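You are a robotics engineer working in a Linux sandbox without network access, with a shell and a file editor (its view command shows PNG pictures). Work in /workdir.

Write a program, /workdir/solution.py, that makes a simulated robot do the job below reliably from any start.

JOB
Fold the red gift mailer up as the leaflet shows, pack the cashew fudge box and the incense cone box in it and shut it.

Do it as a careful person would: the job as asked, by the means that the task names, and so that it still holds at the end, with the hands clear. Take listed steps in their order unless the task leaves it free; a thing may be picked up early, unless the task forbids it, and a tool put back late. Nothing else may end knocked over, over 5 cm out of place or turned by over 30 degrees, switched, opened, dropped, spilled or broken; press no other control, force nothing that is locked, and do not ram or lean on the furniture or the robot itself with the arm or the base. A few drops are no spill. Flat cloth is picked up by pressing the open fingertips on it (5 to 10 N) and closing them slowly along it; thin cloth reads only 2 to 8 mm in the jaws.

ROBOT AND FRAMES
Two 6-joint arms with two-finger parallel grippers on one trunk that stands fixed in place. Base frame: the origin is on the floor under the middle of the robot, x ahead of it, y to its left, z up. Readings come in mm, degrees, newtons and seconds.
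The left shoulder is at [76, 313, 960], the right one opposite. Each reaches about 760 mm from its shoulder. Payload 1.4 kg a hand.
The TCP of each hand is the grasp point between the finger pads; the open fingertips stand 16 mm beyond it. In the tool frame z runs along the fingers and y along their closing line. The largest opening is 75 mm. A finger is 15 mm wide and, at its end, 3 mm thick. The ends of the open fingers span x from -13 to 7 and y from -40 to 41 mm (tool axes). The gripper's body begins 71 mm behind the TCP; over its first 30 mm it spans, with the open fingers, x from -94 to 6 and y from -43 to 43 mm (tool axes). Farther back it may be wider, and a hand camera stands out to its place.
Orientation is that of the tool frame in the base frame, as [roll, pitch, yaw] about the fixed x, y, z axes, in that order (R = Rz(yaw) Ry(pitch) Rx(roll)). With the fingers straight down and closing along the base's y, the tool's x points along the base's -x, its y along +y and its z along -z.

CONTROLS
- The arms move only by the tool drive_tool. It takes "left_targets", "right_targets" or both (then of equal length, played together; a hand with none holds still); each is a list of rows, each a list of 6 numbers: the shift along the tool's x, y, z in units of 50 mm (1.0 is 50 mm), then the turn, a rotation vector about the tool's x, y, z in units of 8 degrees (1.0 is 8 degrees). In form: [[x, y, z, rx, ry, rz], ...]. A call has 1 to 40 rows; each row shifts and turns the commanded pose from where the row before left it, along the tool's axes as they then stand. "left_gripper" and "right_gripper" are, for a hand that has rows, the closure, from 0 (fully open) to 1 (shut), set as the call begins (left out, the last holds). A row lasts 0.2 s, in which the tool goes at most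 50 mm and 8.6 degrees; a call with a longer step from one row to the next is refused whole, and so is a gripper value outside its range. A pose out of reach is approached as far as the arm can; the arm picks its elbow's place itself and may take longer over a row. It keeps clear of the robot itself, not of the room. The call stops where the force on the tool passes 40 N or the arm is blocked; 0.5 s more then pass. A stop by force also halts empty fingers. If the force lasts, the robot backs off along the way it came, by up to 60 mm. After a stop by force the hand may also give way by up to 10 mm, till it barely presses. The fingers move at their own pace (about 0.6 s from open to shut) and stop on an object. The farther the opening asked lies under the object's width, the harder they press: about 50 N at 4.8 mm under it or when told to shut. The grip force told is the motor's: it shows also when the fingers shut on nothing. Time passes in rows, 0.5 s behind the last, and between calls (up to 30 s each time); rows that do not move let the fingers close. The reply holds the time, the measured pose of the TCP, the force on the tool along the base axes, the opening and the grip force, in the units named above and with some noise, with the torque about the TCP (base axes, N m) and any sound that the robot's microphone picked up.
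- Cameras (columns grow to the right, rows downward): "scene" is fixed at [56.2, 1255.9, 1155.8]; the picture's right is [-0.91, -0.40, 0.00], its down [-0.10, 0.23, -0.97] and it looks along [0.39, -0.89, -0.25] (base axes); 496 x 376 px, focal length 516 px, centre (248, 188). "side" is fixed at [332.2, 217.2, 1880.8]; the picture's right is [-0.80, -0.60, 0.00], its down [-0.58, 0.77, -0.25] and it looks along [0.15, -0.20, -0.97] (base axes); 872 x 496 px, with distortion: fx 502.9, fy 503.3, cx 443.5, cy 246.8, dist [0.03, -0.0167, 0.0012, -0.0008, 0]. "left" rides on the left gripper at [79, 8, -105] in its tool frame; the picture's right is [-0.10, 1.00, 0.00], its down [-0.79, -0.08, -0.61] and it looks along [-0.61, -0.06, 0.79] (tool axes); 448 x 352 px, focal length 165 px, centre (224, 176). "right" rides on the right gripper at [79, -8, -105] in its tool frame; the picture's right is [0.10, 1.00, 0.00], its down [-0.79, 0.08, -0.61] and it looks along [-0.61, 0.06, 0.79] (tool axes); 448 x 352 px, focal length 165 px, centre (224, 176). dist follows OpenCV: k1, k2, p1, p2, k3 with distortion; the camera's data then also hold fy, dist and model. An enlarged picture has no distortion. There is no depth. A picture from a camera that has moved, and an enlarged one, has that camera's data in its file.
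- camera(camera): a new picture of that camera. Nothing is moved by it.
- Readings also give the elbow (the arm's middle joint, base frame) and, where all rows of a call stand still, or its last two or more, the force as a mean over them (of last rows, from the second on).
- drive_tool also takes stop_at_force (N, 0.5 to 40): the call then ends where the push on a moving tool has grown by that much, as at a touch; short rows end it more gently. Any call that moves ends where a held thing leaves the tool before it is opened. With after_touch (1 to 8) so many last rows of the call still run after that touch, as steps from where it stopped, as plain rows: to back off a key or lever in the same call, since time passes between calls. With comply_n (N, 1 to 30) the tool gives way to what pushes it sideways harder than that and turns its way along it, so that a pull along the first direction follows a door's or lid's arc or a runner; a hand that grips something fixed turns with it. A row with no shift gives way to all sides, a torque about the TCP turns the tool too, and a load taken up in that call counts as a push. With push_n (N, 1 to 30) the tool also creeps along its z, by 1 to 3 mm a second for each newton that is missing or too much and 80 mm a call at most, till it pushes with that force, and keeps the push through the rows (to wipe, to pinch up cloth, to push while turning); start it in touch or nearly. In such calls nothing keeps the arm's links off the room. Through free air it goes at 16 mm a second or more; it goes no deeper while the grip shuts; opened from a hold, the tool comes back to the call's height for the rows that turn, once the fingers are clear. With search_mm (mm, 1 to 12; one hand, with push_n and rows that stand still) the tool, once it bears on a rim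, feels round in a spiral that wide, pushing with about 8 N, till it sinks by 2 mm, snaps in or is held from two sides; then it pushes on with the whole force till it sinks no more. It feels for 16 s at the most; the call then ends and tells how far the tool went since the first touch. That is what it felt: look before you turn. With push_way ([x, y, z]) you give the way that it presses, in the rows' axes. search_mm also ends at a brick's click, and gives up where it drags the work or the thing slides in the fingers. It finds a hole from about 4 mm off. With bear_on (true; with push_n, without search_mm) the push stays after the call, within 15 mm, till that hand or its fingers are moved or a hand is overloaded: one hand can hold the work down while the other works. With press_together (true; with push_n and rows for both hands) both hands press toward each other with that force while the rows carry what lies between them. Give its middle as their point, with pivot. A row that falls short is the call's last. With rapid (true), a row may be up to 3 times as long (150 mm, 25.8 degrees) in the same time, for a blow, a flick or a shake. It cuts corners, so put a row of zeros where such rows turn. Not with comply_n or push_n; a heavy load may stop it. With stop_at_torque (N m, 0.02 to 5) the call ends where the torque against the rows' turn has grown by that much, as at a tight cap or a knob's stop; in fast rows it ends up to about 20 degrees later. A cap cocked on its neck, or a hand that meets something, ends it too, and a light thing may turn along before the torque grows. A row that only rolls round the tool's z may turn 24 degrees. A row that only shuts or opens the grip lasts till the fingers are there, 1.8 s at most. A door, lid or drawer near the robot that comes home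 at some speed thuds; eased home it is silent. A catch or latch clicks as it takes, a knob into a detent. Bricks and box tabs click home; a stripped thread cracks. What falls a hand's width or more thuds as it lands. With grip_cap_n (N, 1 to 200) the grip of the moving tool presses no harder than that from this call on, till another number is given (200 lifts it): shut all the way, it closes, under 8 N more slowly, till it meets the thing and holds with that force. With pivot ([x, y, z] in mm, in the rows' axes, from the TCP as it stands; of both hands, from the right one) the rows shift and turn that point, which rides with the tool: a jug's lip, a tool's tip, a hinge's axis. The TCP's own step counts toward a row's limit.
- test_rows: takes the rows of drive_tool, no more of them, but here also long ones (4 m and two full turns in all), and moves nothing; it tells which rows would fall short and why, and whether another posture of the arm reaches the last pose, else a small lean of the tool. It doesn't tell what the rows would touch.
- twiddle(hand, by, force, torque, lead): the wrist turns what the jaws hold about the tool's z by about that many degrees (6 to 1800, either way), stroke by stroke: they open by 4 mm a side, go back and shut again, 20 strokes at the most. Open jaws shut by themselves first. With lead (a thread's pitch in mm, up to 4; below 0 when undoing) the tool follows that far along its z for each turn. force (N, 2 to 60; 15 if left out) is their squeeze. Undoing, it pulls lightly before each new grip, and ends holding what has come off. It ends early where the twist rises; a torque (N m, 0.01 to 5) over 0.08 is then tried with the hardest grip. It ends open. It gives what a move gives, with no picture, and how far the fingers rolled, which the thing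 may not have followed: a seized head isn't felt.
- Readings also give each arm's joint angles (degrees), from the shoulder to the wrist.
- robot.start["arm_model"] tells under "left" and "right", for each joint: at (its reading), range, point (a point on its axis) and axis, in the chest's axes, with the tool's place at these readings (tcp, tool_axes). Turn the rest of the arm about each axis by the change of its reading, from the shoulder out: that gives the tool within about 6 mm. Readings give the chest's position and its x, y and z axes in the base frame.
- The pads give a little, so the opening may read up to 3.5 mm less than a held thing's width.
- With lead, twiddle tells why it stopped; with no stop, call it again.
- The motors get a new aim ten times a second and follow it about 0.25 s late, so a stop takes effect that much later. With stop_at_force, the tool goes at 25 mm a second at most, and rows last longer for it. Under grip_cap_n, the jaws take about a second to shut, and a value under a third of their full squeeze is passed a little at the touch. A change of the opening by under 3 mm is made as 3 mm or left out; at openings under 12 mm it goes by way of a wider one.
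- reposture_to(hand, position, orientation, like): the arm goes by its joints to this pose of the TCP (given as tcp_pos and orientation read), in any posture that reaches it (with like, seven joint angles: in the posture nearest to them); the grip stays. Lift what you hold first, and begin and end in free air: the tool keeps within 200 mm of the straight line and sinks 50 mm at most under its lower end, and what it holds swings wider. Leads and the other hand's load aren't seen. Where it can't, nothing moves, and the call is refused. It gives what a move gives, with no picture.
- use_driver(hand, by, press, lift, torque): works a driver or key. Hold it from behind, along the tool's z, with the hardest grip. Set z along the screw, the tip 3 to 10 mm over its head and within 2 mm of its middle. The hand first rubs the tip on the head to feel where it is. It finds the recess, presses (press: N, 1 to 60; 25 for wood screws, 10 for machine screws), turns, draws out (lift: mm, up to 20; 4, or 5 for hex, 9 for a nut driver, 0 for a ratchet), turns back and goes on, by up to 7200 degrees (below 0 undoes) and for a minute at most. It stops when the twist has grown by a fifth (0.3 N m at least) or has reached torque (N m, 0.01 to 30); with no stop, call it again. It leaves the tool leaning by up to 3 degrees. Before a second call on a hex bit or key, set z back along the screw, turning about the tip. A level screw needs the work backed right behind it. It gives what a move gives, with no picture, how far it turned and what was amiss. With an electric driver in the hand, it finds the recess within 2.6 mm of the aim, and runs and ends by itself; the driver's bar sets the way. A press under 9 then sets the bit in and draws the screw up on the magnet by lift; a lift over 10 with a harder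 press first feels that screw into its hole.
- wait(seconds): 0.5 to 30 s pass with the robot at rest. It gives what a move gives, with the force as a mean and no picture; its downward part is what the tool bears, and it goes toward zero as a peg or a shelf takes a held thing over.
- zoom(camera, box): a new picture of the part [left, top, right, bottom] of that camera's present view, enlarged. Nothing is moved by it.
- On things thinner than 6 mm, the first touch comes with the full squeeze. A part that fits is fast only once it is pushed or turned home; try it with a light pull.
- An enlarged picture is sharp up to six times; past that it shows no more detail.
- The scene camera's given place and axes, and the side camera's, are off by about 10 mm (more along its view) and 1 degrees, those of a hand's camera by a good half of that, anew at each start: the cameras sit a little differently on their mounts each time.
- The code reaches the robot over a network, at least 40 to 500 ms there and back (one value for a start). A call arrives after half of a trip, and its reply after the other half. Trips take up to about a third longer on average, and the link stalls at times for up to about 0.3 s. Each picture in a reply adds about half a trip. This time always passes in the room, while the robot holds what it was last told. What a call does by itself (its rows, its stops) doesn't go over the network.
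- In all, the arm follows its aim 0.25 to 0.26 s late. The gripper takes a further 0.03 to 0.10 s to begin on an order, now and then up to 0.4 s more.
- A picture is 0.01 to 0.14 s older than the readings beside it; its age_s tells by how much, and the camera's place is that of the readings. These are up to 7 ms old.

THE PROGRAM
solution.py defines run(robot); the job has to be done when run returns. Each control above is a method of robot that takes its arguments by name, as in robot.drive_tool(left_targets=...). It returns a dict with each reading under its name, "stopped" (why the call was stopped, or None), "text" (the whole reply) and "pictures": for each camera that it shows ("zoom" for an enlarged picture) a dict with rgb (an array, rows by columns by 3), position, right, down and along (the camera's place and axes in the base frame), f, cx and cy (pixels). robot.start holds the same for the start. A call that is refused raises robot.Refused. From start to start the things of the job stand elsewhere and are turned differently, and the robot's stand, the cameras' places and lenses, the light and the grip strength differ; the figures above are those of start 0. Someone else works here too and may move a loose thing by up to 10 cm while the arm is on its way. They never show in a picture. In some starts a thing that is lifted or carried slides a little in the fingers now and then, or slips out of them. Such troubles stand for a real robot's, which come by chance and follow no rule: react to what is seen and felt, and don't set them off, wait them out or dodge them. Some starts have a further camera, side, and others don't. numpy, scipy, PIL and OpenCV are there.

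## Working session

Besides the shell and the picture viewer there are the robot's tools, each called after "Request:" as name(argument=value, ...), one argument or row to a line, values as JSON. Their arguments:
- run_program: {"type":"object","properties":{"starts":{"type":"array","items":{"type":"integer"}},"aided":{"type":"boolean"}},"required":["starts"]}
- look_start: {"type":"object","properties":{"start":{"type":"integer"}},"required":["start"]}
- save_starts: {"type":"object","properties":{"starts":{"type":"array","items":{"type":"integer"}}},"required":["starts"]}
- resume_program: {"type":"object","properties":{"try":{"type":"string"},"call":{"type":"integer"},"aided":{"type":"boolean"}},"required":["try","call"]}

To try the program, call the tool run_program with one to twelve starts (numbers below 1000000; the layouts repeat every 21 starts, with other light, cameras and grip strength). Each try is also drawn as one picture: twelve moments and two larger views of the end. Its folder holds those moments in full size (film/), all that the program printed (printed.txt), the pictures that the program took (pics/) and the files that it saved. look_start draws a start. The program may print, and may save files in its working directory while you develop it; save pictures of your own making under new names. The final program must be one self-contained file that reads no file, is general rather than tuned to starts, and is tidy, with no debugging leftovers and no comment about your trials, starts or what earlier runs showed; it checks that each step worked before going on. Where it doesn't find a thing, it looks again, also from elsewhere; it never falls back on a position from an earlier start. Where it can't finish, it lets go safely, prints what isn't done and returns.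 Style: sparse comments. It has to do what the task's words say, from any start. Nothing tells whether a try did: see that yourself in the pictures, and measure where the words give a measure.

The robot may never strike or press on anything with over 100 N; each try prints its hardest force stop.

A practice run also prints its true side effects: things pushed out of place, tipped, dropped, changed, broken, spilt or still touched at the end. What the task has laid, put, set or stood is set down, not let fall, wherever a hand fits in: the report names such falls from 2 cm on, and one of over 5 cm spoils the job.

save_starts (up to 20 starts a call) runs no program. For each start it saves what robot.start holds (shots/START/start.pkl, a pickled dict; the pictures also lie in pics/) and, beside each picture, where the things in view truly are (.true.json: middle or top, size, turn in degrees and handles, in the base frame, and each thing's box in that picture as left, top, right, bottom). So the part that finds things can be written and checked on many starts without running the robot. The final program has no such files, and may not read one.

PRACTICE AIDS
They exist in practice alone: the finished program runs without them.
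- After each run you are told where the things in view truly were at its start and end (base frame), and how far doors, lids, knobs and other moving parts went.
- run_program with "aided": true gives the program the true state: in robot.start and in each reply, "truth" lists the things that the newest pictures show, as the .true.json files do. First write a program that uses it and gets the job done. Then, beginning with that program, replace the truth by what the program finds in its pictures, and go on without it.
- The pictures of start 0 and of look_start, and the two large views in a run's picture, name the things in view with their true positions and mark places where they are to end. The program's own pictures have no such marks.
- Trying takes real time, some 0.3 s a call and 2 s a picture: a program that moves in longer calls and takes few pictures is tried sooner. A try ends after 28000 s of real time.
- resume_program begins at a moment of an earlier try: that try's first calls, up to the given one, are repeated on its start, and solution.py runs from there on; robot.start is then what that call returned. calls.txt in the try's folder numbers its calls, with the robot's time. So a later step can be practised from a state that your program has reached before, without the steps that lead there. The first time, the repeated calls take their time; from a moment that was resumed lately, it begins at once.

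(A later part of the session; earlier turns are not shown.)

```bash
cd /workdir && cat src/c_shape.py src/c_space.py src/d_sight.py
```

```text
# ------------------------------------------------------------------ shapes

CARD = 3.0
SIDES = {"L": -1, "R": 1}
WALLS = {"F": -1, "B": 1}


def cut_blank():
    """Panels as (parent, hinge point, hinge axis, outline); x runs along the box and y toward the lid."""
    def mirrored(half):
        return half + [(-x, y) for x, y in half[::-1]]

    ear = [(100.5, 65.3), (154, 65.3), (157.8, 69), (157.8, 106.3), (133, 120.3), (100.5, 122.3)]
    wing = [(92.8, 127.6), (100.2, 128.3), (109.5, 131.9), (118.5, 138.7), (128.5, 149.3), (138.6, 164.1),
            (146.3, 177.8), (146.3, 218.3), (92.8, 237.3)]
    cuts = {
        "base": (None, (0, 0), (1, 0), mirrored([(103.2, -61.5), (103.2, 61.5)])),
        "F": ("base", (0, -61.5), (-1, 0),
              mirrored([(3, -114.5), (8, -118), (10.5, -124.5), (100.5, -124.5), (100.5, -61.5)])),
        "B": ("base", (0, 61.5), (1, 0), mirrored([(100.5, 61.5), (100.5, 124.6)])),
        "lid": ("B", (0, 124.6), (1, 0), mirrored([(92.8, 124.6), (92.8, 244.1)])),
        "tuck": ("lid", (0, 244.1), (1, 0),
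                 mirrored([(87.8, 244.1), (87.8, 279), (86.2, 287.4), (81.4, 294.4), (74.4, 299.2), (66, 300.8)]))}
    for n, s in SIDES.items():
        for name, parent, hinge, outline in (
                ("earF", "F", 99.9, vec(ear) * (1, -1)), ("earB", "B", 99.9, ear), ("wing", "lid", 92, wing),
                ("outer", "base", 103.2, [(103.2, -62), (166.3, -63), (166.3, 63), (103.2, 62)]),
                ("top", "outer" + n, 166.3, [(166.3, -59), (173.2, -58.7), (173.2, 58.7), (166.3, 59)]),
                ("inner", "top" + n, 173.2, [(173.2, -58.7), (234.8, -56), (234.8, 56), (173.2, 58.7)])):
            cuts[name + n] = (parent, (s * hinge, 0), (0, -s), vec(outline) * (s, 1))
    panels = {}
    for name, (parent, hinge, axis, outline) in cuts.items():
        outline = vec(outline)
        outline = outline[::int(np.sign(cv2.contourArea(np.float32(outline), True)))]
        panels[name] = (parent, vec(*hinge, 0), vec(*axis, 0), np.c_[outline, np.zeros(len(outline))])
    return panels


PANELS = cut_blank()
CREASES = list(PANELS)[1:]


def panel_poses(folds, place=np.eye(4)):
    poses = {None: place @ shift(0, 0, CARD / 2)}
    for name, (parent, hinge, axis, _) in PANELS.items():
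        R = about(int(axis[1] != 0), axis.sum() * folds.get(name, 0))
        poses[name] = poses[parent] @ pose(R, hinge - R @ hinge)
    return poses


def block(xs, ys, zs):
    return vec([(x, y, z) for x in xs for y in ys for z in zs])


def rod(a, b, radius):
    R = facing(b - a, (.3, .5, .8))
    ring = radius * about(2, np.arange(0, 360, 45))[:, :, 0] @ R.T
    return np.r_[a + ring, b + ring]


def hand_parts(opening):
    """Corners of the convex parts of a hand, in the tool's frame."""
    cuts = [(16, -7, 3), (-6, -25, 5.5), (-27, -50, 13), (-46, -96, 22), (-65, -96, 23)]
    parts = [np.concatenate([block((x, 7), (s * opening / 2, s * (opening / 2 + y)), [z]) for z, x, y in pair])
             for s in (-1, 1) for pair in zip(cuts, cuts[1:])]
    return parts + [block((-95, 7), (-43, 43), (-60, -82)), block((-93, -70), (-15, 15), (-82, -104)),
                    block((-15, 70), (-12, 12), (-124, -110)), block((68, 102), (-20, 20), (-133, -96))]


def arm_parts(arm, q, opening):
    T = arm.tool(q)
    ideal, P, X = arm.chain(q)
    wrist = carry(T, WRIST)
    swivel = T[:3, :3] @ ideal[:3, :3].T @ X[4] * arm.side
    return [carry(T, part) for part in hand_parts(opening)] + [
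        rod(carry(T, (-44, 0, -82)), carry(T, (-44, 0, -195)), 31), rod(wrist + 30 * swivel, wrist + 98 * swivel, 35),
        rod(wrist + 45 * swivel, P[3], 28), rod(P[3] - 36 * X[3], P[3] + 36 * X[3], 35),
        rod(P[3], P[2] + 60 * np.cross(unit(P[3] - P[2]), X[2]), 32), rod(P[2], P[1], 42)]


# -------------------------------------------------------------- free space

def panel_dots(outline, cell=5):
    (x0, y0, _), (x1, y1, _) = outline.min(0), outline.max(0)
    inside = [(x, y, 0) for x in np.arange(x0, x1, cell) for y in np.arange(y0, y1, cell)
              if cv2.pointPolygonTest(np.float32(outline[:, :2]), (x, y), False) > 0]
    rim = [np.linspace(a, b, int(norm(b - a) / cell) + 2)[1:] for a, b in zip(outline, np.roll(outline, -1, 0))]
    return np.concatenate([inside] + rim)


PANEL_DOTS = {name: panel_dots(panel[3]) for name, panel in PANELS.items()}
BEAM = vec([(-80, -405, 700), (157, 405, 895)])


def hand_balls(opening):
    """Balls (x, y, z, radius) that cover a hand, in the tool's frame."""
    fingers = [(13, -8, 3, 3.5), (4, -17, 4.5, 5), (-7, -26, 6, 6), (-19, -41, 10, 7.5), (-33, -64, 16, 10),
               (-51, -96, 22, 13)]
    balls = [(x, s * (opening + thick) / 2, z, r) for z, back, thick, r in fingers for s in (-1, 1)
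             for x in np.linspace(back + r, 8 - r, int((7 - back) / r / 1.5) + 1)]
    balls += [(x, y, -71, 14) for x in np.linspace(-83, -5, 5) for y in (-31, 0, 31)]
    balls += [(x, 0, -117, 13) for x in (0, 18, 36, 54)] + [(-44, 0, z, 33) for z in (-110, -140, -170)]
    return vec(balls + [(85, 0, -115, 27), (-80, 0, -93, 17)])


def arm_balls(arm, q, opening=None):
    """Centres and radii of balls that cover an arm, for one posture or many."""
    T, P, X = arm.chain(q + arm.slack(q, 0, arm.error))
    P, X = np.moveaxis(P, -2, 0), np.moveaxis(X, -2, 0)
    hand = np.r_[hand_balls(arm.opening if opening is None else opening), arm.load]
    swivel = arm.side * X[4]
    rods = [(P[4] + 45 * swivel, P[4] + 72 * swivel, 38, 2), (P[4] + 45 * swivel, P[3], 28, 3),
            (P[3] - 14 * X[3], P[3] + 14 * X[3], 39, 2), (P[2], (P[1] + P[2]) / 2, 45, 4),
            (P[3], P[2] + 60 * np.cross(unit(P[3] - P[2]), X[2]), 34, 8)]
    links = np.concatenate([np.linspace(a, b, n, axis=-2) for a, b, _, n in rods], -2)
    centres = np.concatenate([hand[:, :3] @ np.swapaxes(T[..., :3, :3], -1, -2) + T[..., None, :3, 3], links], -2)
    return carry(arm.footing(arm.error), centres), np.r_[hand[:, 3], [r for _, _, r, n in rods for _ in range(n)]]


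class Space:
    """How far an arm stays from the trunk, the table, given dots and the other arm in given postures."""

    CELL = 8
    FAR = 675

    def __init__(self, arm, table, dots, other=None, postures=()):
        self.arm, self.table = arm, table
        self.corner = vec(-40, -640, table - 16)
        cells = np.float32(self.corner) + self.CELL * np.moveaxis(np.indices((100, 180, 70), np.float32), 0, -1)
        free = np.ones(cells.shape[:3], bool)
        free[self.index(np.r_[dots, [self.corner]], free)] = False
        for q in postures:
            for centre, radius in zip(*arm_balls(other, q)):
                near = tuple(slice(max(i - 7, 0), i + 8) for i in self.index(centre, free))
                free[near] &= norm(cells[near] - centre) > radius + 14
        self.field = distance_transform_edt(free, self.CELL)

    def index(self, P, grid):
        cell = np.clip(np.rint((P - self.corner) / self.CELL), 0, vec(grid.shape) - 1)
        return tuple(np.moveaxis(cell.astype(int), -1, 0))

    def distance(self, P):
        trunk = norm(P - np.clip(P, *BEAM)) - 8
        return np.minimum(self.field[self.index(P, self.field)], np.minimum(trunk, self.FAR - P[..., 0]))

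    def clearance(self, q):
        P, radius = arm_balls(self.arm, q)
        return (np.minimum(self.distance(P), P[..., 2] - self.table - 22) - radius).min(-1)

    def route(self, start, end, margin=24):
        """A short way through the joints' space, as a list of stops."""
        rng = np.random.default_rng(0)
        size = vec(8, 7, 6, 4, 3, 1.5)
        ends = self.clearance(vec(start, end)) - 4
        best, via = np.inf, np.linspace(start, end, 4)[1:3]
        for spread in (0, 50, 120, 200, 120, 60, 200, 100, 40, 25):
            jump = rng.normal(size=(80, 1, 6)) + 0.6 * rng.normal(size=(80, 2, 6))
            vias = np.clip(via + spread * jump[:80 if spread else 1] / size, LOWEST + 2, HIGHEST - 2)
            stops = np.concatenate([0 * vias[:, :1] + start, vias, 0 * vias[:, :1] + end], 1)
            q = np.linspace(stops[:, :-1], stops[:, 1:], 15, axis=2).reshape(len(stops), -1, 6)
            need = np.minimum(ends[0] + 0.1 * norm((q - start) * size), ends[1] + 0.1 * norm((q - end) * size))
            lack = np.maximum(np.minimum(need, margin) - self.clearance(q), 0)
            cost = norm(np.diff(stops, axis=1) * size).sum(1) + 60 * lack.max(1) + 10 * lack.sum(1)
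            k = cost.argmin()
            if cost[k] < best:
                best, via, worst = cost[k], vias[k], lack[k].max()
            if worst == 0 and spread < 100:
                break
        if worst > 0.7 * margin:
            raise Failed(f"no free way for the {self.arm.name} arm")
        return [*via, end]


def crowding(arm, T, card, table, others):
    """How much room the arm lacks with its working point at the poses T; only the fingertips may touch."""
    q = arm.angles(T @ shift(-arm.point))
    P, radius = arm_balls(arm, q)
    wish = radius + np.interp(radius, (3.5, 5, 6, 10, 14), (-9, -1, 2.5, 8, 13))
    lacks = [wish + CARD / 2 - card.query(P, distance_upper_bound=62)[0], 1.3 * (wish + table - P[..., 2] + 4 * (radius > 7)),
             0.7 * (radius + 24 - norm(P - np.clip(P, *BEAM))),
             1.3 * (vec(10, 10, 20, 12, 10, 10) - np.minimum(q - LOWEST, HIGHEST - q))]
    lacks += [0.6 * (radius + size + 30 - tree.query(P, distance_upper_bound=125)[0]) for size, tree in others]
    return sum(np.maximum(lack.max(-1), 0) ** 2 for lack in lacks)


def ease(arm, poses, mailers, other, postures, freedom=30):
    """Turn the hand away from the wished poses, smoothly and as little as gives it room."""
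    rng = np.random.default_rng(0)
    cards = [cKDTree(mailer.dots()) for mailer in mailers]
    P, radius = arm_balls(other, vec(postures))
    others = [(size, cKDTree(P[:, (radius > low) & (radius <= high)].reshape(-1, 3)))
              for low, size, high in ((0, 7, 10), (10, 14, 20), (20, 31, 33), (33, 38, 99))]
    wished = vec(poses)[:, None]
    turns = np.zeros((len(poses), 3))
    for spread in freedom * vec(1, 0.45, 0.2):
        tries = turns[:, None] + unit(rng.normal(size=(160, 3))) * np.linspace(0, 1, 160)[:, None] ** 0.45 * spread
        choices = wished @ pose(rot(tries.reshape(-1, 3)).reshape(len(poses), -1, 3, 3))
        total, before = np.zeros(1), []
        for i, card in enumerate(cards):
            steps = total + (norm(tries[i, :, None] - tries[i - 1]) / 6) ** 2 * (i > 0)
            before.append(steps.argmin(1))
            total = (steps.min(1) + (norm(tries[i]) / 10) ** 2
                     + crowding(arm, choices[i], card, mailers[i].place[2, 3], others))
        picks = [total.argmin()]
        for links in before[:0:-1]:
            picks.insert(0, links[picks[0]])
        turns = tries[range(len(picks)), picks]
    return choices[range(len(picks)), picks]


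# ------------------------------------------------------------------- sight

class Mailer:
    def __init__(self, place, folds=None):
        self.place = place
        self.folds = dict.fromkeys(CREASES, 0.0) | (folds or {})

    def bent(self, **folds):
        return Mailer(self.place, self.folds | folds)

    def poses(self):
        return panel_poses(self.folds, self.place)

    def dots(self, names=PANELS):
        poses = self.poses()
        return np.concatenate([carry(poses[name], PANEL_DOTS[name]) for name in names])


def rim_points():
    """Points along the panels' edges: the panel's number, the place and the edge's direction."""
    rows = []
    for i, (name, (_, _, _, outline)) in enumerate(PANELS.items()):
        for a, b in zip(outline, np.roll(outline, -1, 0)):
            n = max(1, int(norm(b - a) / 5))
            for p in a + np.outer(np.arange(n) + 0.5, b - a) / n:
                if abs(p[0]) < 234 or not 18 < abs(p[1]) < 46:
                    rows.append((i, p, unit(b - a)))
    return [np.array(column) for column in zip(*rows)]


RIM_PANEL, RIM, RIM_WAY = rim_points()


def on_panels(poses, panel, points, w=1):
    T = np.array([poses[name] for name in PANELS])[panel]
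    return (T[:, :3, :3] @ points[..., None])[..., 0] + w * T[:, :3, 3]


def redness(rgb):
    r, g, b = np.moveaxis(rgb, -1, 0)
    return (r - 1.6 * g + 0.6 * np.minimum(b, g)) / (r + g + b + 30)


def sample(image, xy, outside=0):
    xy = np.float32(np.clip(xy, -9, 9999))
    return cv2.remap(image, xy.reshape(-1, xy.shape[-2], 2), None, cv2.INTER_LINEAR,
                     borderValue=outside).reshape(xy.shape[:-1] + image.shape[2:])


class View:
    def __init__(self, picture):
        self.rgb = np.float32(picture["rgb"])
        self.f = picture["f"]
        self.centre = vec(picture["cx"], picture["cy"]) - 0.5
        self.T = pose(facing(picture["along"], picture["right"]), picture["position"])
        self.hidden = np.zeros(self.rgb.shape[:2], np.uint8)

    def project(self, P, T=None):
        d = carry(inv(self.T if T is None else T), P)
        return d[..., :2] / np.maximum(d[..., 2:], 1e-3) * self.f + self.centre

    def rays(self, xy):
        xy = (vec(xy) - self.centre) / self.f
        return np.concatenate([xy, np.ones_like(xy[..., :1])], -1) @ self.T[:3, :3].T

    def paint(self, image, corners, convex=False):
        """Fill a polygon or a convex body, cut off just ahead of the camera."""
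        d = carry(inv(self.T), corners)
        ahead = d[:, 2] > 8
        if not ahead.all():
            pairs = np.argwhere(np.outer(ahead, ~ahead)) if convex else [(i - 1, i) for i in range(len(d))]
            kept = []
            for i, j in pairs:
                if ahead[i]:
                    kept.append(d[i])
                if ahead[i] != ahead[j]:
                    kept.append(d[i] + (d[j] - d[i]) * (8 - d[i, 2]) / (d[j, 2] - d[i, 2]))
            d = vec(kept)
        if len(d):
            xy = np.int32(8 * (d[:, :2] / d[:, 2:] * self.f + self.centre))
            cv2.fillPoly(image, [cv2.convexHull(xy) if convex else xy], 255, shift=3)

    def hide(self, parts, margin):
        self.hidden[:] = 0
        for part in parts:
            self.paint(self.hidden, part, convex=True)
        self.hidden = cv2.dilate(self.hidden, np.ones((2 * margin + 1,) * 2, np.uint8))

    def sees(self, xy):
        return sample(self.hidden, xy, 255) == 0

    def rim(self, poses):
        """The outer one of the two edges of each cut, with its pixel and outward direction."""
        faces = [RIM + (0, 0, z) for z in (CARD / 2, -CARD / 2)]
        P = [on_panels(poses, RIM_PANEL, p) for p in faces]
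        x = [self.project(p) for p in P]
        along = unit(self.project(P[0] + on_panels(poses, RIM_PANEL, RIM_WAY, 0)) - x[0])
        n = along[:, ::-1] * (1, -1)
        out = self.project(P[0] + on_panels(poses, RIM_PANEL, np.cross(RIM_WAY, EZ), 0)) - x[0]
        n *= np.sign((out * n).sum(1))[:, None]
        upper = (((x[0] - x[1]) * n).sum(1) > 0)[:, None]
        return np.where(upper, *faces), np.where(upper, *x), n

    def match_outline(self, poses, reach):
        """Pair points of the mailer's silhouette with the nearest end of the red."""
        shape = np.zeros_like(self.hidden)
        for name, panel in PANELS.items():
            self.paint(shape, carry(poses[name], panel[3]))
        local, x, n = self.rim(poses)
        probes = x[:, None] + vec(2, 4, 6)[:, None] * n[:, None]
        chosen = np.flatnonzero(self.sees(x) & (sample(shape, probes) < 128).all(1))
        if not len(chosen):
            return RIM_PANEL[chosen], local[chosen], x[chosen], n[chosen], 0
        x, n = x[chosen], n[chosen]
        s = np.arange(-reach - 3, reach + 3.01, 0.5)
        line = x[:, None] + s[:, None] * n[:, None]
        rgb, seen = sample(self.rgb, line), self.sees(line)
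        red, green, level = redness(rgb), rgb[..., 1], rgb @ (1, -1.6, 0.6)
        drop = np.maximum(level[:, :-2] - level[:, 2:], 0)
        score = drop[:, 5:-5] * ((red[:, 2:-10] > 0.17) & (red[:, 10:-2] < 0.12) & seen[:, :-12] & seen[:, 12:]
                                 & (green[:, 12:] > 1.1 * green[:, :-12]))
        k = (score * (1 - 0.5 * (s[6:-6] / reach) ** 2)).argmax(1)
        rows = np.arange(len(k))
        weight = drop[rows[:, None], k[:, None] + np.arange(2, 9)] ** 2 + 1e-9
        found = x + (s[k + 6] + 0.5 * weight @ np.arange(-3, 4) / weight.sum(1))[:, None] * n
        ok = score[rows, k] > 3
        return RIM_PANEL[chosen][ok], local[chosen][ok], found[ok], n[ok], len(chosen)


def robust_step(miss, x, spread, scale):
    """One Gauss-Newton step with outliers weighed down and x held to zero within spread."""
    e = miss(x)
    J = np.stack([(miss(x + d) - e) / 0.01 for d in 0.01 * np.eye(len(x))], -1)
    step = np.zeros(len(x))
    for wide in (8, 4, 2, 1, 1, 1):
        w = 1 / ((wide * scale) ** 2 + (e + J @ step) ** 2)
        H = J.T @ (J * w[:, None]) + np.diag(spread ** -2.0)
        step = -np.linalg.solve(H, J.T @ (w * e) + x / spread ** 2)
    return x + step, H, e + J @ step


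def locate_camera(view, mailer, reaches=(24, 18, 12, 8, 5, 3, 3)):
    """Correct a view's pose by the mailer; tells how well that pins it, or None."""
    poses, guess, x = mailer.poses(), view.T, np.zeros(6)
    for reach in reaches:
        panel, local, found, n, sought = view.match_outline(poses, reach)
        if len(panel) < 40:
            break
        P = on_panels(poses, panel, local)
        x, H, e = robust_step(lambda d: ((view.project(P, guess @ nudge(d)) - found) * n).sum(1),
                              x, vec(20, 20, 20, 5, 5, 5), reach / 8)
        view.T = guess @ nudge(x)
    else:
        if (np.abs(e) < 1).sum() > max(60, 0.6 * sought):
            return H
    view.T = guess


def table_grid(z, cell):
    x, y = np.meshgrid(np.arange(0, 1000, cell), np.arange(-700, 900, cell))
    return np.stack([x, y, z + 0 * x], -1)


def spot_blank(view, z, cell=8):
    """The flat blank's rough place in one view, and how well it fits."""
    grid = table_grid(z, cell)
    xy = view.project(grid)
    red = np.float32(view.sees(xy) * np.where(redness(sample(view.rgb, xy)) > 0.16, 1, -1))
    half, best = 350 // cell, (0, None)
    for yaw in range(0, 360, 5):
        shape = np.zeros((2 * half + 1,) * 2, np.float32)
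        for panel in PANELS.values():
            cv2.fillPoly(shape, [np.int32(8 * ((panel[3] @ about(2, yaw).T)[:, :2] / cell + half))], 1, shift=3)
        pattern = 2 * shape - cv2.dilate(shape, cv2.getStructuringElement(cv2.MORPH_ELLIPSE, (11, 11)))
        score = cv2.filter2D(red, -1, pattern / np.abs(pattern).sum(), borderType=cv2.BORDER_CONSTANT)
        at = np.unravel_index(score.argmax(), score.shape)
        if score[at] > best[0]:
            best = score[at], flat_pose(*grid[at][:2], yaw, z)
    return best


APEX = vec([(6.5, -38.2, 16), (6.5, 38.2, 16)])


def find_fingertips(views, mount):
    """Pixels of the open fingers' ends, which stay dark whatever passes behind them."""
    bright = np.quantile([view.rgb @ (1, 0, -0.8) for view in views], 0.6, axis=0).astype(np.float32)
    view, tips = views[0], []
    for apex in APEX:
        x = view.project(apex, mount)
        ahead = unit(x - view.project(apex + (0, apex[1] / 12, -20), mount))
        a, b = np.meshgrid(np.arange(-28, 28, 0.25), np.arange(-34, 20, 0.25))
        xy = x + a[..., None] * ahead[::-1] * (1, -1) + b[..., None] * ahead
        patch = sample(bright, xy)
        dark = np.uint8(patch < (np.quantile(patch, 0.04) + np.quantile(patch, 0.55)) / 2)
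        labels = cv2.connectedComponents(dark)[1]
        finger = labels == 1 + np.bincount(labels[0], minlength=2)[1:].argmax()
        if not finger.any() or finger[-1].any():
            return None
        end = b[finger].max()
        tips.append(xy[finger & (b > end - 2)].mean(0) + 0.75 * ahead)
    return vec(tips)


def fit_mailer(views, guess, doubts, reaches=(24, 18, 12, 8, 5, 3, 3)):
    """The mailer's place and folds that best explain the views, and the share of its edges found."""
    names = list(doubts)
    spread = np.r_[30, 30, 15, [doubts[name] for name in names], [0.3] * 2 * len(views)]

    def state(x):
        return Mailer(guess.place @ flat_pose(*x[:3]),
                      guess.folds | {name: guess.folds[name] + d for name, d in zip(names, x[3:])})

    def miss(x):
        poses, out = state(x).poses(), []
        for view, slip, (panel, local, found, n, _) in zip(views, x[3 + len(names):].reshape(-1, 2), matches):
            out.append((((view.project(on_panels(poses, panel, local)) - found) * 165 / view.f + slip) * n).sum(1))
        return np.concatenate(out)

    x = np.zeros(len(spread))
    for reach in reaches:
        matches = [view.match_outline(state(x).poses(), reach) for view in views]
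        x, _, e = robust_step(miss, x, spread, reach / 8)
    return state(x), (np.abs(e) < 1).sum() / max(100, sum(match[-1] for match in matches))
```

```bash
cd /workdir && cat src/e_gauge.py src/e_table.py src/f_job.py
```

```text
# ------------------------------------------------------------- calibration

PARK = vec(0, -25, 110, 72, 90, 0)


def take_view(body, arm, margin=4):
    view = View(body.robot.camera(camera=arm.name)["pictures"][arm.name])
    view.T = arm.eye()
    other = body.other(arm)
    view.hide([carry(arm.tool(), part) for part in hand_parts(arm.width)[:-2]]
              + arm_parts(arm, arm.q, arm.width)[-6:] + arm_parts(other, other.q, other.width), margin)
    return view


class FixedCamera:
    def __init__(self, body, name):
        self.body, self.name = body, name
        self.lens = View(body.robot.start["pictures"][name])
        self.error = np.eye(4)

    def view(self, points):
        """An enlarged view that holds the points."""
        size = vec(self.lens.hidden.shape[::-1])
        xy = np.clip(self.lens.project(points, self.error @ self.lens.T), 0, size)
        half = size / 2 * np.clip(((np.ptp(xy, axis=0) + 40) / size).max(), 0.2, 1)
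        middle = np.clip((xy.min(0) + xy.max(0)) / 2, half, size - half)
        box = np.r_[middle - half, middle + half].astype(int).tolist()
        view = View(self.body.robot.zoom(camera=self.name, box=box)["pictures"]["zoom"])
        view.T = self.error @ view.T
        view.hide([part for arm in self.body.arms.values() for part in arm_parts(arm, arm.q, arm.width)]
                  + [block(*BEAM.T[:2], (830, 895))], 5)
        return view

    def align(self, blank):
        view = self.view(blank.dots())
        given = view.T
        if locate_camera(view, blank, (60, 45, 32, 22, 14, 8, 5, 4)) is None:
            return False
        self.error = view.T @ inv(given) @ self.error
        return True


def viewpoints(arm, mailer, lens, count):
    """Postures, as unlike as may be, from which the hand's camera sees the blank."""
    table = mailer.place[2, 3]
    hull = np.r_[block((-96, 7), (-60, 60), (-82, 16)), block([102], (-20, 20), (-133, -96))]

    def safe(q):
        T = arm.chain(q)[0]
        P = hull @ np.swapaxes(T[..., :3, :3], -1, -2) + T[..., None, :3, 3]
        x, y, z = np.moveaxis(P, -1, 0)
        return ((z > table + 70) & (x < 590) & (arm.side * y > -120) & ((x > 190) | (z > arm.root[2] + 40))).all(-1)

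    q = np.random.default_rng(1).uniform((-45, 0, 32, 0, 40, -105), (70, 85, 140, 80, 140, 105), (20000, 6))
    q = q[safe(q) & (arm.chain(q)[0][:, 2, 3] < table + 190)]
    rim = carry(mailer.place, RIM[::12])
    eyes = arm.chain(q)[0] @ arm.mount
    worth = vec([lens.sees(lens.project(rim, T)).mean() - norm(rim - T[:3, 3]).mean() / 1500 for T in eyes])
    q = q[np.argsort(-worth)[:len(q) // 3]]
    tour = [arm.goal]
    for _ in range(count):
        novelty = norm((q[:, None] - tour) / (30, 30, 40, 25, 25, 70)).min(1)
        tour += [next((stop for stop in q[np.argsort(-novelty)] if safe(np.linspace(tour[-1], stop, 12)[1:]).all()),
                      tour[-1])]
    return tour[1:]


class Gauge:
    """Learns the true geometry of the arms from what their cameras see of the blank."""

    def __init__(self, body):
        self.body = body
        self.places = []
        self.sights = {arm: [] for arm in body.arms.values()}
        self.tips = {}
        self.views = []

    def note(self, arm, view, mailer):
        H = locate_camera(view, mailer)
        if H is not None:
            doubt = 6 * np.linalg.inv(H) + np.diag(vec(.5, .5, .5, .15, .15, .15) ** 2)
            self.sights[arm].append((arm.q, arm.way[0], len(self.places) - 1, inv(mailer.place) @ view.T,
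                                     np.linalg.cholesky(np.linalg.inv(doubt)).T))
            self.views.append(view)
        return H is not None

    def misfit(self, arm, error, places):
        out = [(error - ERROR_MEAN) / ERROR_SPREAD]
        if self.sights[arm]:
            q, way, which, seen, weight = (np.array(column) for column in zip(*self.sights[arm]))
            D = inv(places[which] @ seen) @ arm.model(q, way, error) @ arm.mount @ nudge(error[24:])
            out.append((weight @ np.c_[D[:, :3, 3], rotvec(D[:, :3, :3])][..., None]).ravel())
        if arm in self.tips:
            lens, pixels = self.tips[arm]
            out.append((lens.project(APEX, arm.mount @ nudge(error[24:])) - pixels).ravel() / 0.25)
        return np.concatenate(out)

    def solve(self):
        """Fit both arms and the places where the blank has lain; gives its present place."""
        arms, n = list(self.sights), len(ERROR_MEAN)

        def places(x):
            return np.array([flat_pose(*p) for p in x[2 * n:].reshape(-1, 4)])

        def misfit(x):
            return np.concatenate([self.misfit(arm, x[i * n:i * n + n], places(x)) for i, arm in enumerate(arms)])

        x = np.concatenate([arm.error for arm in arms] + [(*T[:2, 3], yaw_of(T), T[2, 3]) for T in self.places])
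        x = least_squares(misfit, x, loss="soft_l1", f_scale=3, x_scale="jac", max_nfev=10, ftol=1e-3).x
        for i, arm in enumerate(arms):
            arm.error = x[i * n:i * n + n]
        self.places = list(places(x))
        return self.places[-1]

    def tour(self, arm, mailer, lens, count):
        views = []
        for q in viewpoints(arm, mailer, lens, count):
            self.body.swing({arm: [q]}, rest=1)
            views.append(take_view(self.body, arm, 12))
            if self.note(arm, views[-1], mailer) and len(self.sights[arm]) in (2, 4):
                mailer.place = self.solve()
        self.solve()
        tips = find_fingertips(views, arm.mount @ nudge(arm.error[24:]))
        if tips is not None:
            self.tips[arm] = lens, tips
        self.body.swing({arm: [np.r_[arm.goal[0], PARK[1:]], PARK]})
        mailer.place = self.solve()

    def calibrate(self):
        body = self.body
        arms = sorted(body.arms.values(), key=lambda arm: arm.side * arm.at()[1])
        for arm in arms:
            body.reposture(arm, PARK)
        lenses = {arm: take_view(body, arm, 12) for arm in arms}
        score, place = max((spot_blank(view, 740) for view in lenses.values()), key=lambda found: found[0])
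        mailer = Mailer(place)
        self.places.append(place)
        for arm in body.arms.values():
            self.note(arm, lenses[arm], mailer)
        mailer.place = self.solve()
        for arm in body.arms.values():
            self.tour(arm, mailer, lenses[arm], 10)
        return mailer


# --------------------------------------------------------------- the table

GOODS = {"cashew fudge box": (115, 52, 18), "incense cone box": (100, 40, 17)}


def likeness(rgb, name):
    """Positive on a box's own colour, negative on wood, brass and red card, nothing on glare."""
    r, g, b = np.moveaxis(rgb / (rgb.sum(-1, keepdims=True) + 30), -1, 0)
    green, purple = (g > r + 0.06) & (g > 1.12 * b), (b > g + 0.08) & (r > g + 0.02)
    own, other = (green, purple) if "fudge" in name else (purple, green)
    return np.float32(np.where(own, 1, -0.6 * (other | (r > b + 0.1) | (b > r + 0.1))))


def box_fit(views, evidence, corners):
    """How much more the inside of a box's outline looks like it than the outside."""
    scores = [np.zeros(8)]
    for view, image in zip(views, evidence):
        hull = cv2.convexHull(np.float32(view.project(corners)))[:, 0]
        side = np.roll(hull, -1, 0) - hull
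        length = norm(side)
        s = np.linspace(0, length.sum(), 48, endpoint=False)
        k = np.searchsorted(length.cumsum(), s, "right")
        x = hull[k] + unit(side[k]) * (s - length.cumsum()[k] + length[k])[:, None]
        across = unit(side[k])[:, None, ::-1] * (1, -1) * (vec(1, 2, 4, 7) * max(length.sum() / 330, 0.4))[:, None]
        step = sample(image, x[:, None] - across) - sample(image, x[:, None] + across)
        scores.append(step.mean(1)[view.sees(x)] / 1.6)
    return np.concatenate(scores).mean()


def find_box(views, name, table):
    """The place of a box's underside and its size as it lies, or None."""
    evidence = [likeness(view.rgb, name) * (view.hidden == 0) for view in views]
    length, width, height = GOODS[name]
    grid = table_grid(table + 18, 4)[:, 40:190]
    plan = sum(sample(image, view.project(grid)) for view, image in zip(views, evidence))
    rough = (-np.inf,)
    for yaw in range(0, 180, 12):
        shape = np.zeros((33, 33), np.float32)
        cv2.fillPoly(shape, [np.int32(8 * cv2.boxPoints(((16, 16), (length / 4, width / 4), yaw)))], 1, shift=3)
        score = cv2.filter2D(np.float32(np.maximum(plan, -0.3)), -1, shape / shape.sum())
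        rough = max(rough, (score.max(), *grid.reshape(-1, 3)[score.argmax(), :2], yaw))
    best, found = 0.3, None
    for size in (vec(length, width, height), vec(length, height, width)):
        corners = block((-.5, .5), (-.5, .5), (0, 1)) * size
        x, score = climb(lambda x: box_fit(views, evidence, carry(flat_pose(*x, table + 3), corners)),
                         vec(rough[1:]), (6, 3, 1.5, 0.7))
        if score > best:
            best, found = score + 0.05, (flat_pose(*x, table + 3), size)
    return found


class Table:
    """Where the table's near edge runs and what stands on it."""

    CELL = 5

    def __init__(self, views, blank):
        self.z = blank.place[2, 3]
        grid = table_grid(self.z, self.CELL)
        x, y = grid[..., 0], grid[..., 1]
        under = np.zeros(x.shape, np.uint8)
        under[self.index(blank.dots())] = 1
        under = cv2.dilate(under, np.ones((5, 5), np.uint8)) > 0
        looks, wood, cold = np.zeros((3,) + x.shape)
        for view in views:
            xy = view.project(grid)
            rgb, seen = sample(view.rgb, xy), view.sees(xy) & ~under
            warmth = rgb @ (1, 0, -1) / (rgb.sum(-1) + 10)
            middle = seen & (np.abs(x - 510) < 170) & (np.abs(y - 100) < 500)
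            if middle.sum() > 500:
                looks += seen
                wood += seen & (warmth > 0.5 * np.median(warmth[middle])) & (redness(rgb) < 0.12)
                cold += seen & (warmth < -0.08)
        band = np.abs(y[:, 0] - 200) < 350
        gain = (looks - 2 * wood)[band, :420 // self.CELL].sum(0).cumsum()
        self.edge = max(240, self.CELL * (gain.argmax() + 0.5))
        taken = ((wood <= 0.25 * looks) & (x > Space.FAR) & ~under) | ((cold > 0.7 * looks) & (x > self.edge + 40))
        self.taken = cv2.morphologyEx(np.uint8(taken), cv2.MORPH_OPEN, np.ones((3, 3), np.uint8))
        self.field = distance_transform_edt(1 - self.taken, self.CELL)

    def index(self, P):
        cell = np.rint((np.clip(P[..., :2], (0, -700), (995, 895)) + (0, 700)) / self.CELL).astype(int)
        return cell[..., 1], cell[..., 0]

    def mark_tray(self, a, b):
        """The tray lies round the two boxes at a and b."""
        tray = ((a + b)[:2] / 2 + (0, 700)) / self.CELL, vec(200, 170) / self.CELL, atand(*(b - a)[1::-1])
        taken = cv2.fillPoly(self.taken.copy(), [np.int32(8 * cv2.boxPoints(tray))], 1, shift=3)
        self.field = distance_transform_edt(1 - taken, self.CELL)

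    def room(self, P):
        return self.field[self.index(P)].min(-1)

    def spot(self, mailer, wish):
        """The free place nearest to the wished one where the mailer stands on the table."""
        place = flat_pose(*wish, self.z)
        steps = block(range(-30, 90, 3), range(-60, 120, 3), [0])[:, None]
        rim = on_panels(panel_poses(mailer.folds, place), RIM_PANEL, RIM)
        feet = carry(place, block((-75, 75), (-61.5, 61.5), [0])) + steps
        lack = (np.maximum(18 - self.room(rim[rim[:, 2] < self.z + 32] + steps), 0)
                + np.maximum(self.edge + 10 - feet[..., 0].min(1), 0))
        return shift(steps[(norm(steps[:, 0]) + 8 * lack).argmin(), 0]) @ place


# Where open fingertips may press to slide the flat blank: place, bearing, least way (mm) per degree of turn.
PADS = [(-135, 0, 0, 2), (135, 0, 0, 2), (-204, 0, 0, 1.8), (204, 0, 0, 1.8),
        (0, -88, 90, 4.3), (0, 93, 90, 4.3), (0, 272, 90, 3.2)]


def plan_slide(arm, table, start, goal):
    """The first leg of a way for the flat blank: the places it passes and where the hand presses on it."""
    def places(x):
        return pose(about(2, x[..., 2]), x * (1, 1, 0) + table.z * EZ)

    def spread(T, P):
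        return vec(P) @ np.swapaxes(T[..., :3, :3], -1, -2) + T[..., None, :3, 3]

    def room(T):
        rim = spread(T, RIM[::7])
        return np.min([table.room(rim), rim[..., 0].min(-1) - 100,
                       spread(T, [(0, 65, 0)])[..., 0, 0] - table.edge - 50], 0)

    end = vec(*goal[:2, 3], yaw_of(goal))
    begin = vec(*start[:2, 3], end[2] + wrap(yaw_of(start) - end[2]))
    turns = sorted((begin[2], end[2]))
    nodes = np.random.default_rng(0).uniform((330, 110, turns[0] - 5), (540, 400, turns[1] + 5), (600, 3))
    nodes = np.r_[[begin, end], nodes[room(places(nodes)) > 22][:36]]
    legs = places(np.linspace(nodes[:, None] + 0 * nodes, nodes, 11, axis=2))
    free = room(legs)
    tight = np.maximum(np.minimum(22, np.minimum(free[..., :1] + np.arange(-4, 40, 4), free[..., -1:] - 4)) - free, 0)
    pads = vec([pose(lean(0, 0, edge + half), (u, v, CARD)) for u, v, edge, _ in PADS for half in (0, 180)])
    hands = legs[:, :, None, ::2] @ pads[:, None]
    steps = norm(np.diff(hands[..., :3, 3], axis=-2))
    need = np.abs(nodes[:, None, 2] - nodes[:, 2])[..., None] / 5 * np.repeat(vec(PADS)[:, 3], 2)
    fit = ((room_in_joints(arm.angles(hands @ shift(-TIP))) > 10) & (hands[..., 0, 3] > table.edge + 45)
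           & (spread(hands, block((-96, 102), (-30, 30), [0]))[..., 0].min(-1) > BEAM[1, 0] + 25)).all(-1)
    costs = np.where(fit, 200 + steps.sum(-1) + 150 * (need / (steps.min(-1) + 0.5)) ** 3, np.inf)
    total, before = dijkstra((costs.min(-1) + 6 * tight.max(-1) ** 2).T, indices=1, return_predecessors=True)
    if total[0] > 3500:
        raise Failed("no free way for the blank")
    return legs[0, before[0]], pads[costs[0, before[0]].argmin()]


# -------------------------------------------------- work on the mailer, in its frame

def at(p, R, force=(0, 0, 0)):
    return pose(R, p), vec(force)


class Flap:
    """A fingertip's poses and forces in polar coordinates about a crease."""

    def __init__(self, arm, folds, name, along):
        parent, hinge, axis, _ = PANELS[name]
        self.arm = arm
        self.frame = panel_poses(folds)[parent] @ pose(facing(EZ, axis), hinge + along * np.abs(axis))
        self.axes = self.frame[:3, :3]

    def polar(self, angle, radius, R, inward=0, across=0, up=0):
        _, out, round_ = (self.axes @ about(0, angle)).T
        return at(self.frame[:3, 3] + radius * out + up * EZ, R, across * round_ - inward * out)

    def arc(self, angle, radius, hand, inward=0, across=0, up=0):
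        """hand: tilt toward the crease, dip of one corner of the fingertip, turn."""
        tilt, dip, turn = (*hand, 0, 0)[:3]
        R = about(2, -turn * self.arm.side) @ lean(0, -tilt, 90 + 90 * self.arm.side) @ about(1, dip)
        return self.polar(angle, radius, self.axes @ R, inward, across, up)


class Bench:
    """Looking at the mailer, reaching it and holding it."""

    def __init__(self, robot):
        self.body = Body(robot)
        self.left, self.right = self.body.left, self.body.right
        self.mailer = self.table = self.holder = None
        self.cameras = []

    def views(self):
        return ([take_view(self.body, arm) for arm in self.body.arms.values()]
                + [camera.view(self.mailer.dots()) for camera in self.cameras])

    def look(self, **expected):
        self.mailer.folds |= expected
        self.mailer, share = fit_mailer(self.views(), self.mailer, dict.fromkeys(expected, 20))
        return self.mailer.folds

    def world(self, stop):
        T, force = stop if isinstance(stop, tuple) else (stop, np.zeros(3))
        return self.mailer.place @ T, self.mailer.place[:3, :3] @ force

    def where(self, arm, q=None):
        return inv(self.mailer.place) @ arm.tool(q) @ shift(arm.point)

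    def read(self, flap):
        _, y, z = carry(inv(flap.frame), self.where(flap.arm)[:3, 3])
        return atand(z, y), np.hypot(y, z)

    def move(self, arm, *way, **pace):
        self.body.move(arm, *map(self.world, way), **pace)

    def follow(self, arm, *way, **pace):
        self.body.follow(arm, *map(self.world, way), **pace)

    def go(self, arm, q):
        if np.abs(q - arm.goal).max() > 0.5 or abs(arm.width - arm.opening) > 5:
            other = self.body.other(arm)
            space = Space(arm, self.table.z, self.mailer.dots(), other, [other.goal])
            self.body.swing({arm: space.route(arm.goal, q)}, rest=1)

    def park(self, arm):
        arm.opening = 75
        self.go(arm, PARK)

    def travel(self, arm, stop):
        """Bring the arm's working point to a pose through free air."""
        end = arm.angles(self.world(stop)[0] @ shift(-arm.point))
        if room_in_joints(end) < -3:
            raise Failed(f"a place is beyond the {arm.name} arm's reach")
        self.go(arm, end)

    def approach(self, *stops):
        """Travel to the mailer, and after it if it has been moved meanwhile."""
        for _ in range(3):
            before = self.mailer.place
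            for arm, stop in stops:
                self.travel(arm, stop)
            self.look()
            if apart(before, self.mailer.place) < 14:
                return
            if apart(before, self.mailer.place) > 50:
                break
        raise Failed("the mailer has been moved")

    def press_on(self, arm, spot, R, force):
        self.move(arm, at((*spot, 12), R), at((*spot, 4), R, (0, 0, -5)), at((*spot, 4), R, force))

    def lift_off(self, arm, *way, up=90):
        T = self.where(arm)
        self.move(arm, (T, arm.force * (0, 0, 0.7)), T, *(way or [shift(0, 0, up) @ T]))

    def pinch(self, arm, T, opening, back):
        arm.opening, arm.point = opening, TIP
        self.approach((arm, T @ shift(0, 0, -back)))
        self.move(arm, T, step=8)
        self.body.grip(arm, 0, 4)
        if not 1 < arm.width < 6:
            raise Failed("the card is not in the jaws")

    def let_go(self, arm, opening=40, back=55):
        self.body.grip(arm, opening)
        self.move(arm, self.where(arm, arm.goal) @ shift(0, 0, -back))

    def clamp(self, arm, bear=15):
        """Hold the mailer down by its front wall."""
        if self.holder is not arm:
            self.unclamp()
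            self.park(self.body.other(arm))
            self.pinch(arm, CLAMPS[arm.name], 40, 50)
            self.holder = arm
        if abs(arm.force[2] + bear) > 1:
            self.move(arm, (self.where(arm, arm.goal), -bear * EZ))

    def unclamp(self):
        if self.holder:
            self.clamp(self.holder, 0)
            arm, self.holder = self.holder, None
            self.let_go(arm)

    def tow(self, arm, wish):
        goal = self.table.spot(self.mailer, wish)
        if apart(self.mailer.place, goal) > 20:
            self.clamp(arm, 0)
            self.park(self.body.other(arm))
            hold = self.where(arm, arm.goal)
            self.body.move(arm, *[blend(self.mailer.place, goal, f) @ hold for f in np.linspace(0, 1, 7)],
                           step=10, turn=5)
            self.mailer.place = goal
            self.look()

    def back_off(self):
        """Let go of everything and take both hands away."""
        for arm in sorted(self.body.arms.values(), key=lambda arm: norm(arm.force)):
            if norm(arm.goal - PARK) > 5:
                with contextlib.suppress(Failed):
                    T = self.where(arm)
                    self.move(arm, T)
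                    self.body.grip(arm, min(75, arm.width + 20))
                    arm.load = arm.load[:0]
                    self.move(arm, T @ shift(0, 0, -30))
                    self.move(arm, shift(0, 0, 20) @ T @ shift(0, 0, -60))
                with contextlib.suppress(Failed):
                    self.park(arm)
        self.holder = None


CLAMPS = {"left": pose(lean(15, 0, 180), (-55, -61.5, 40)), "right": pose(lean(-28, 0, 0), (45, -61.5, 40))}
```

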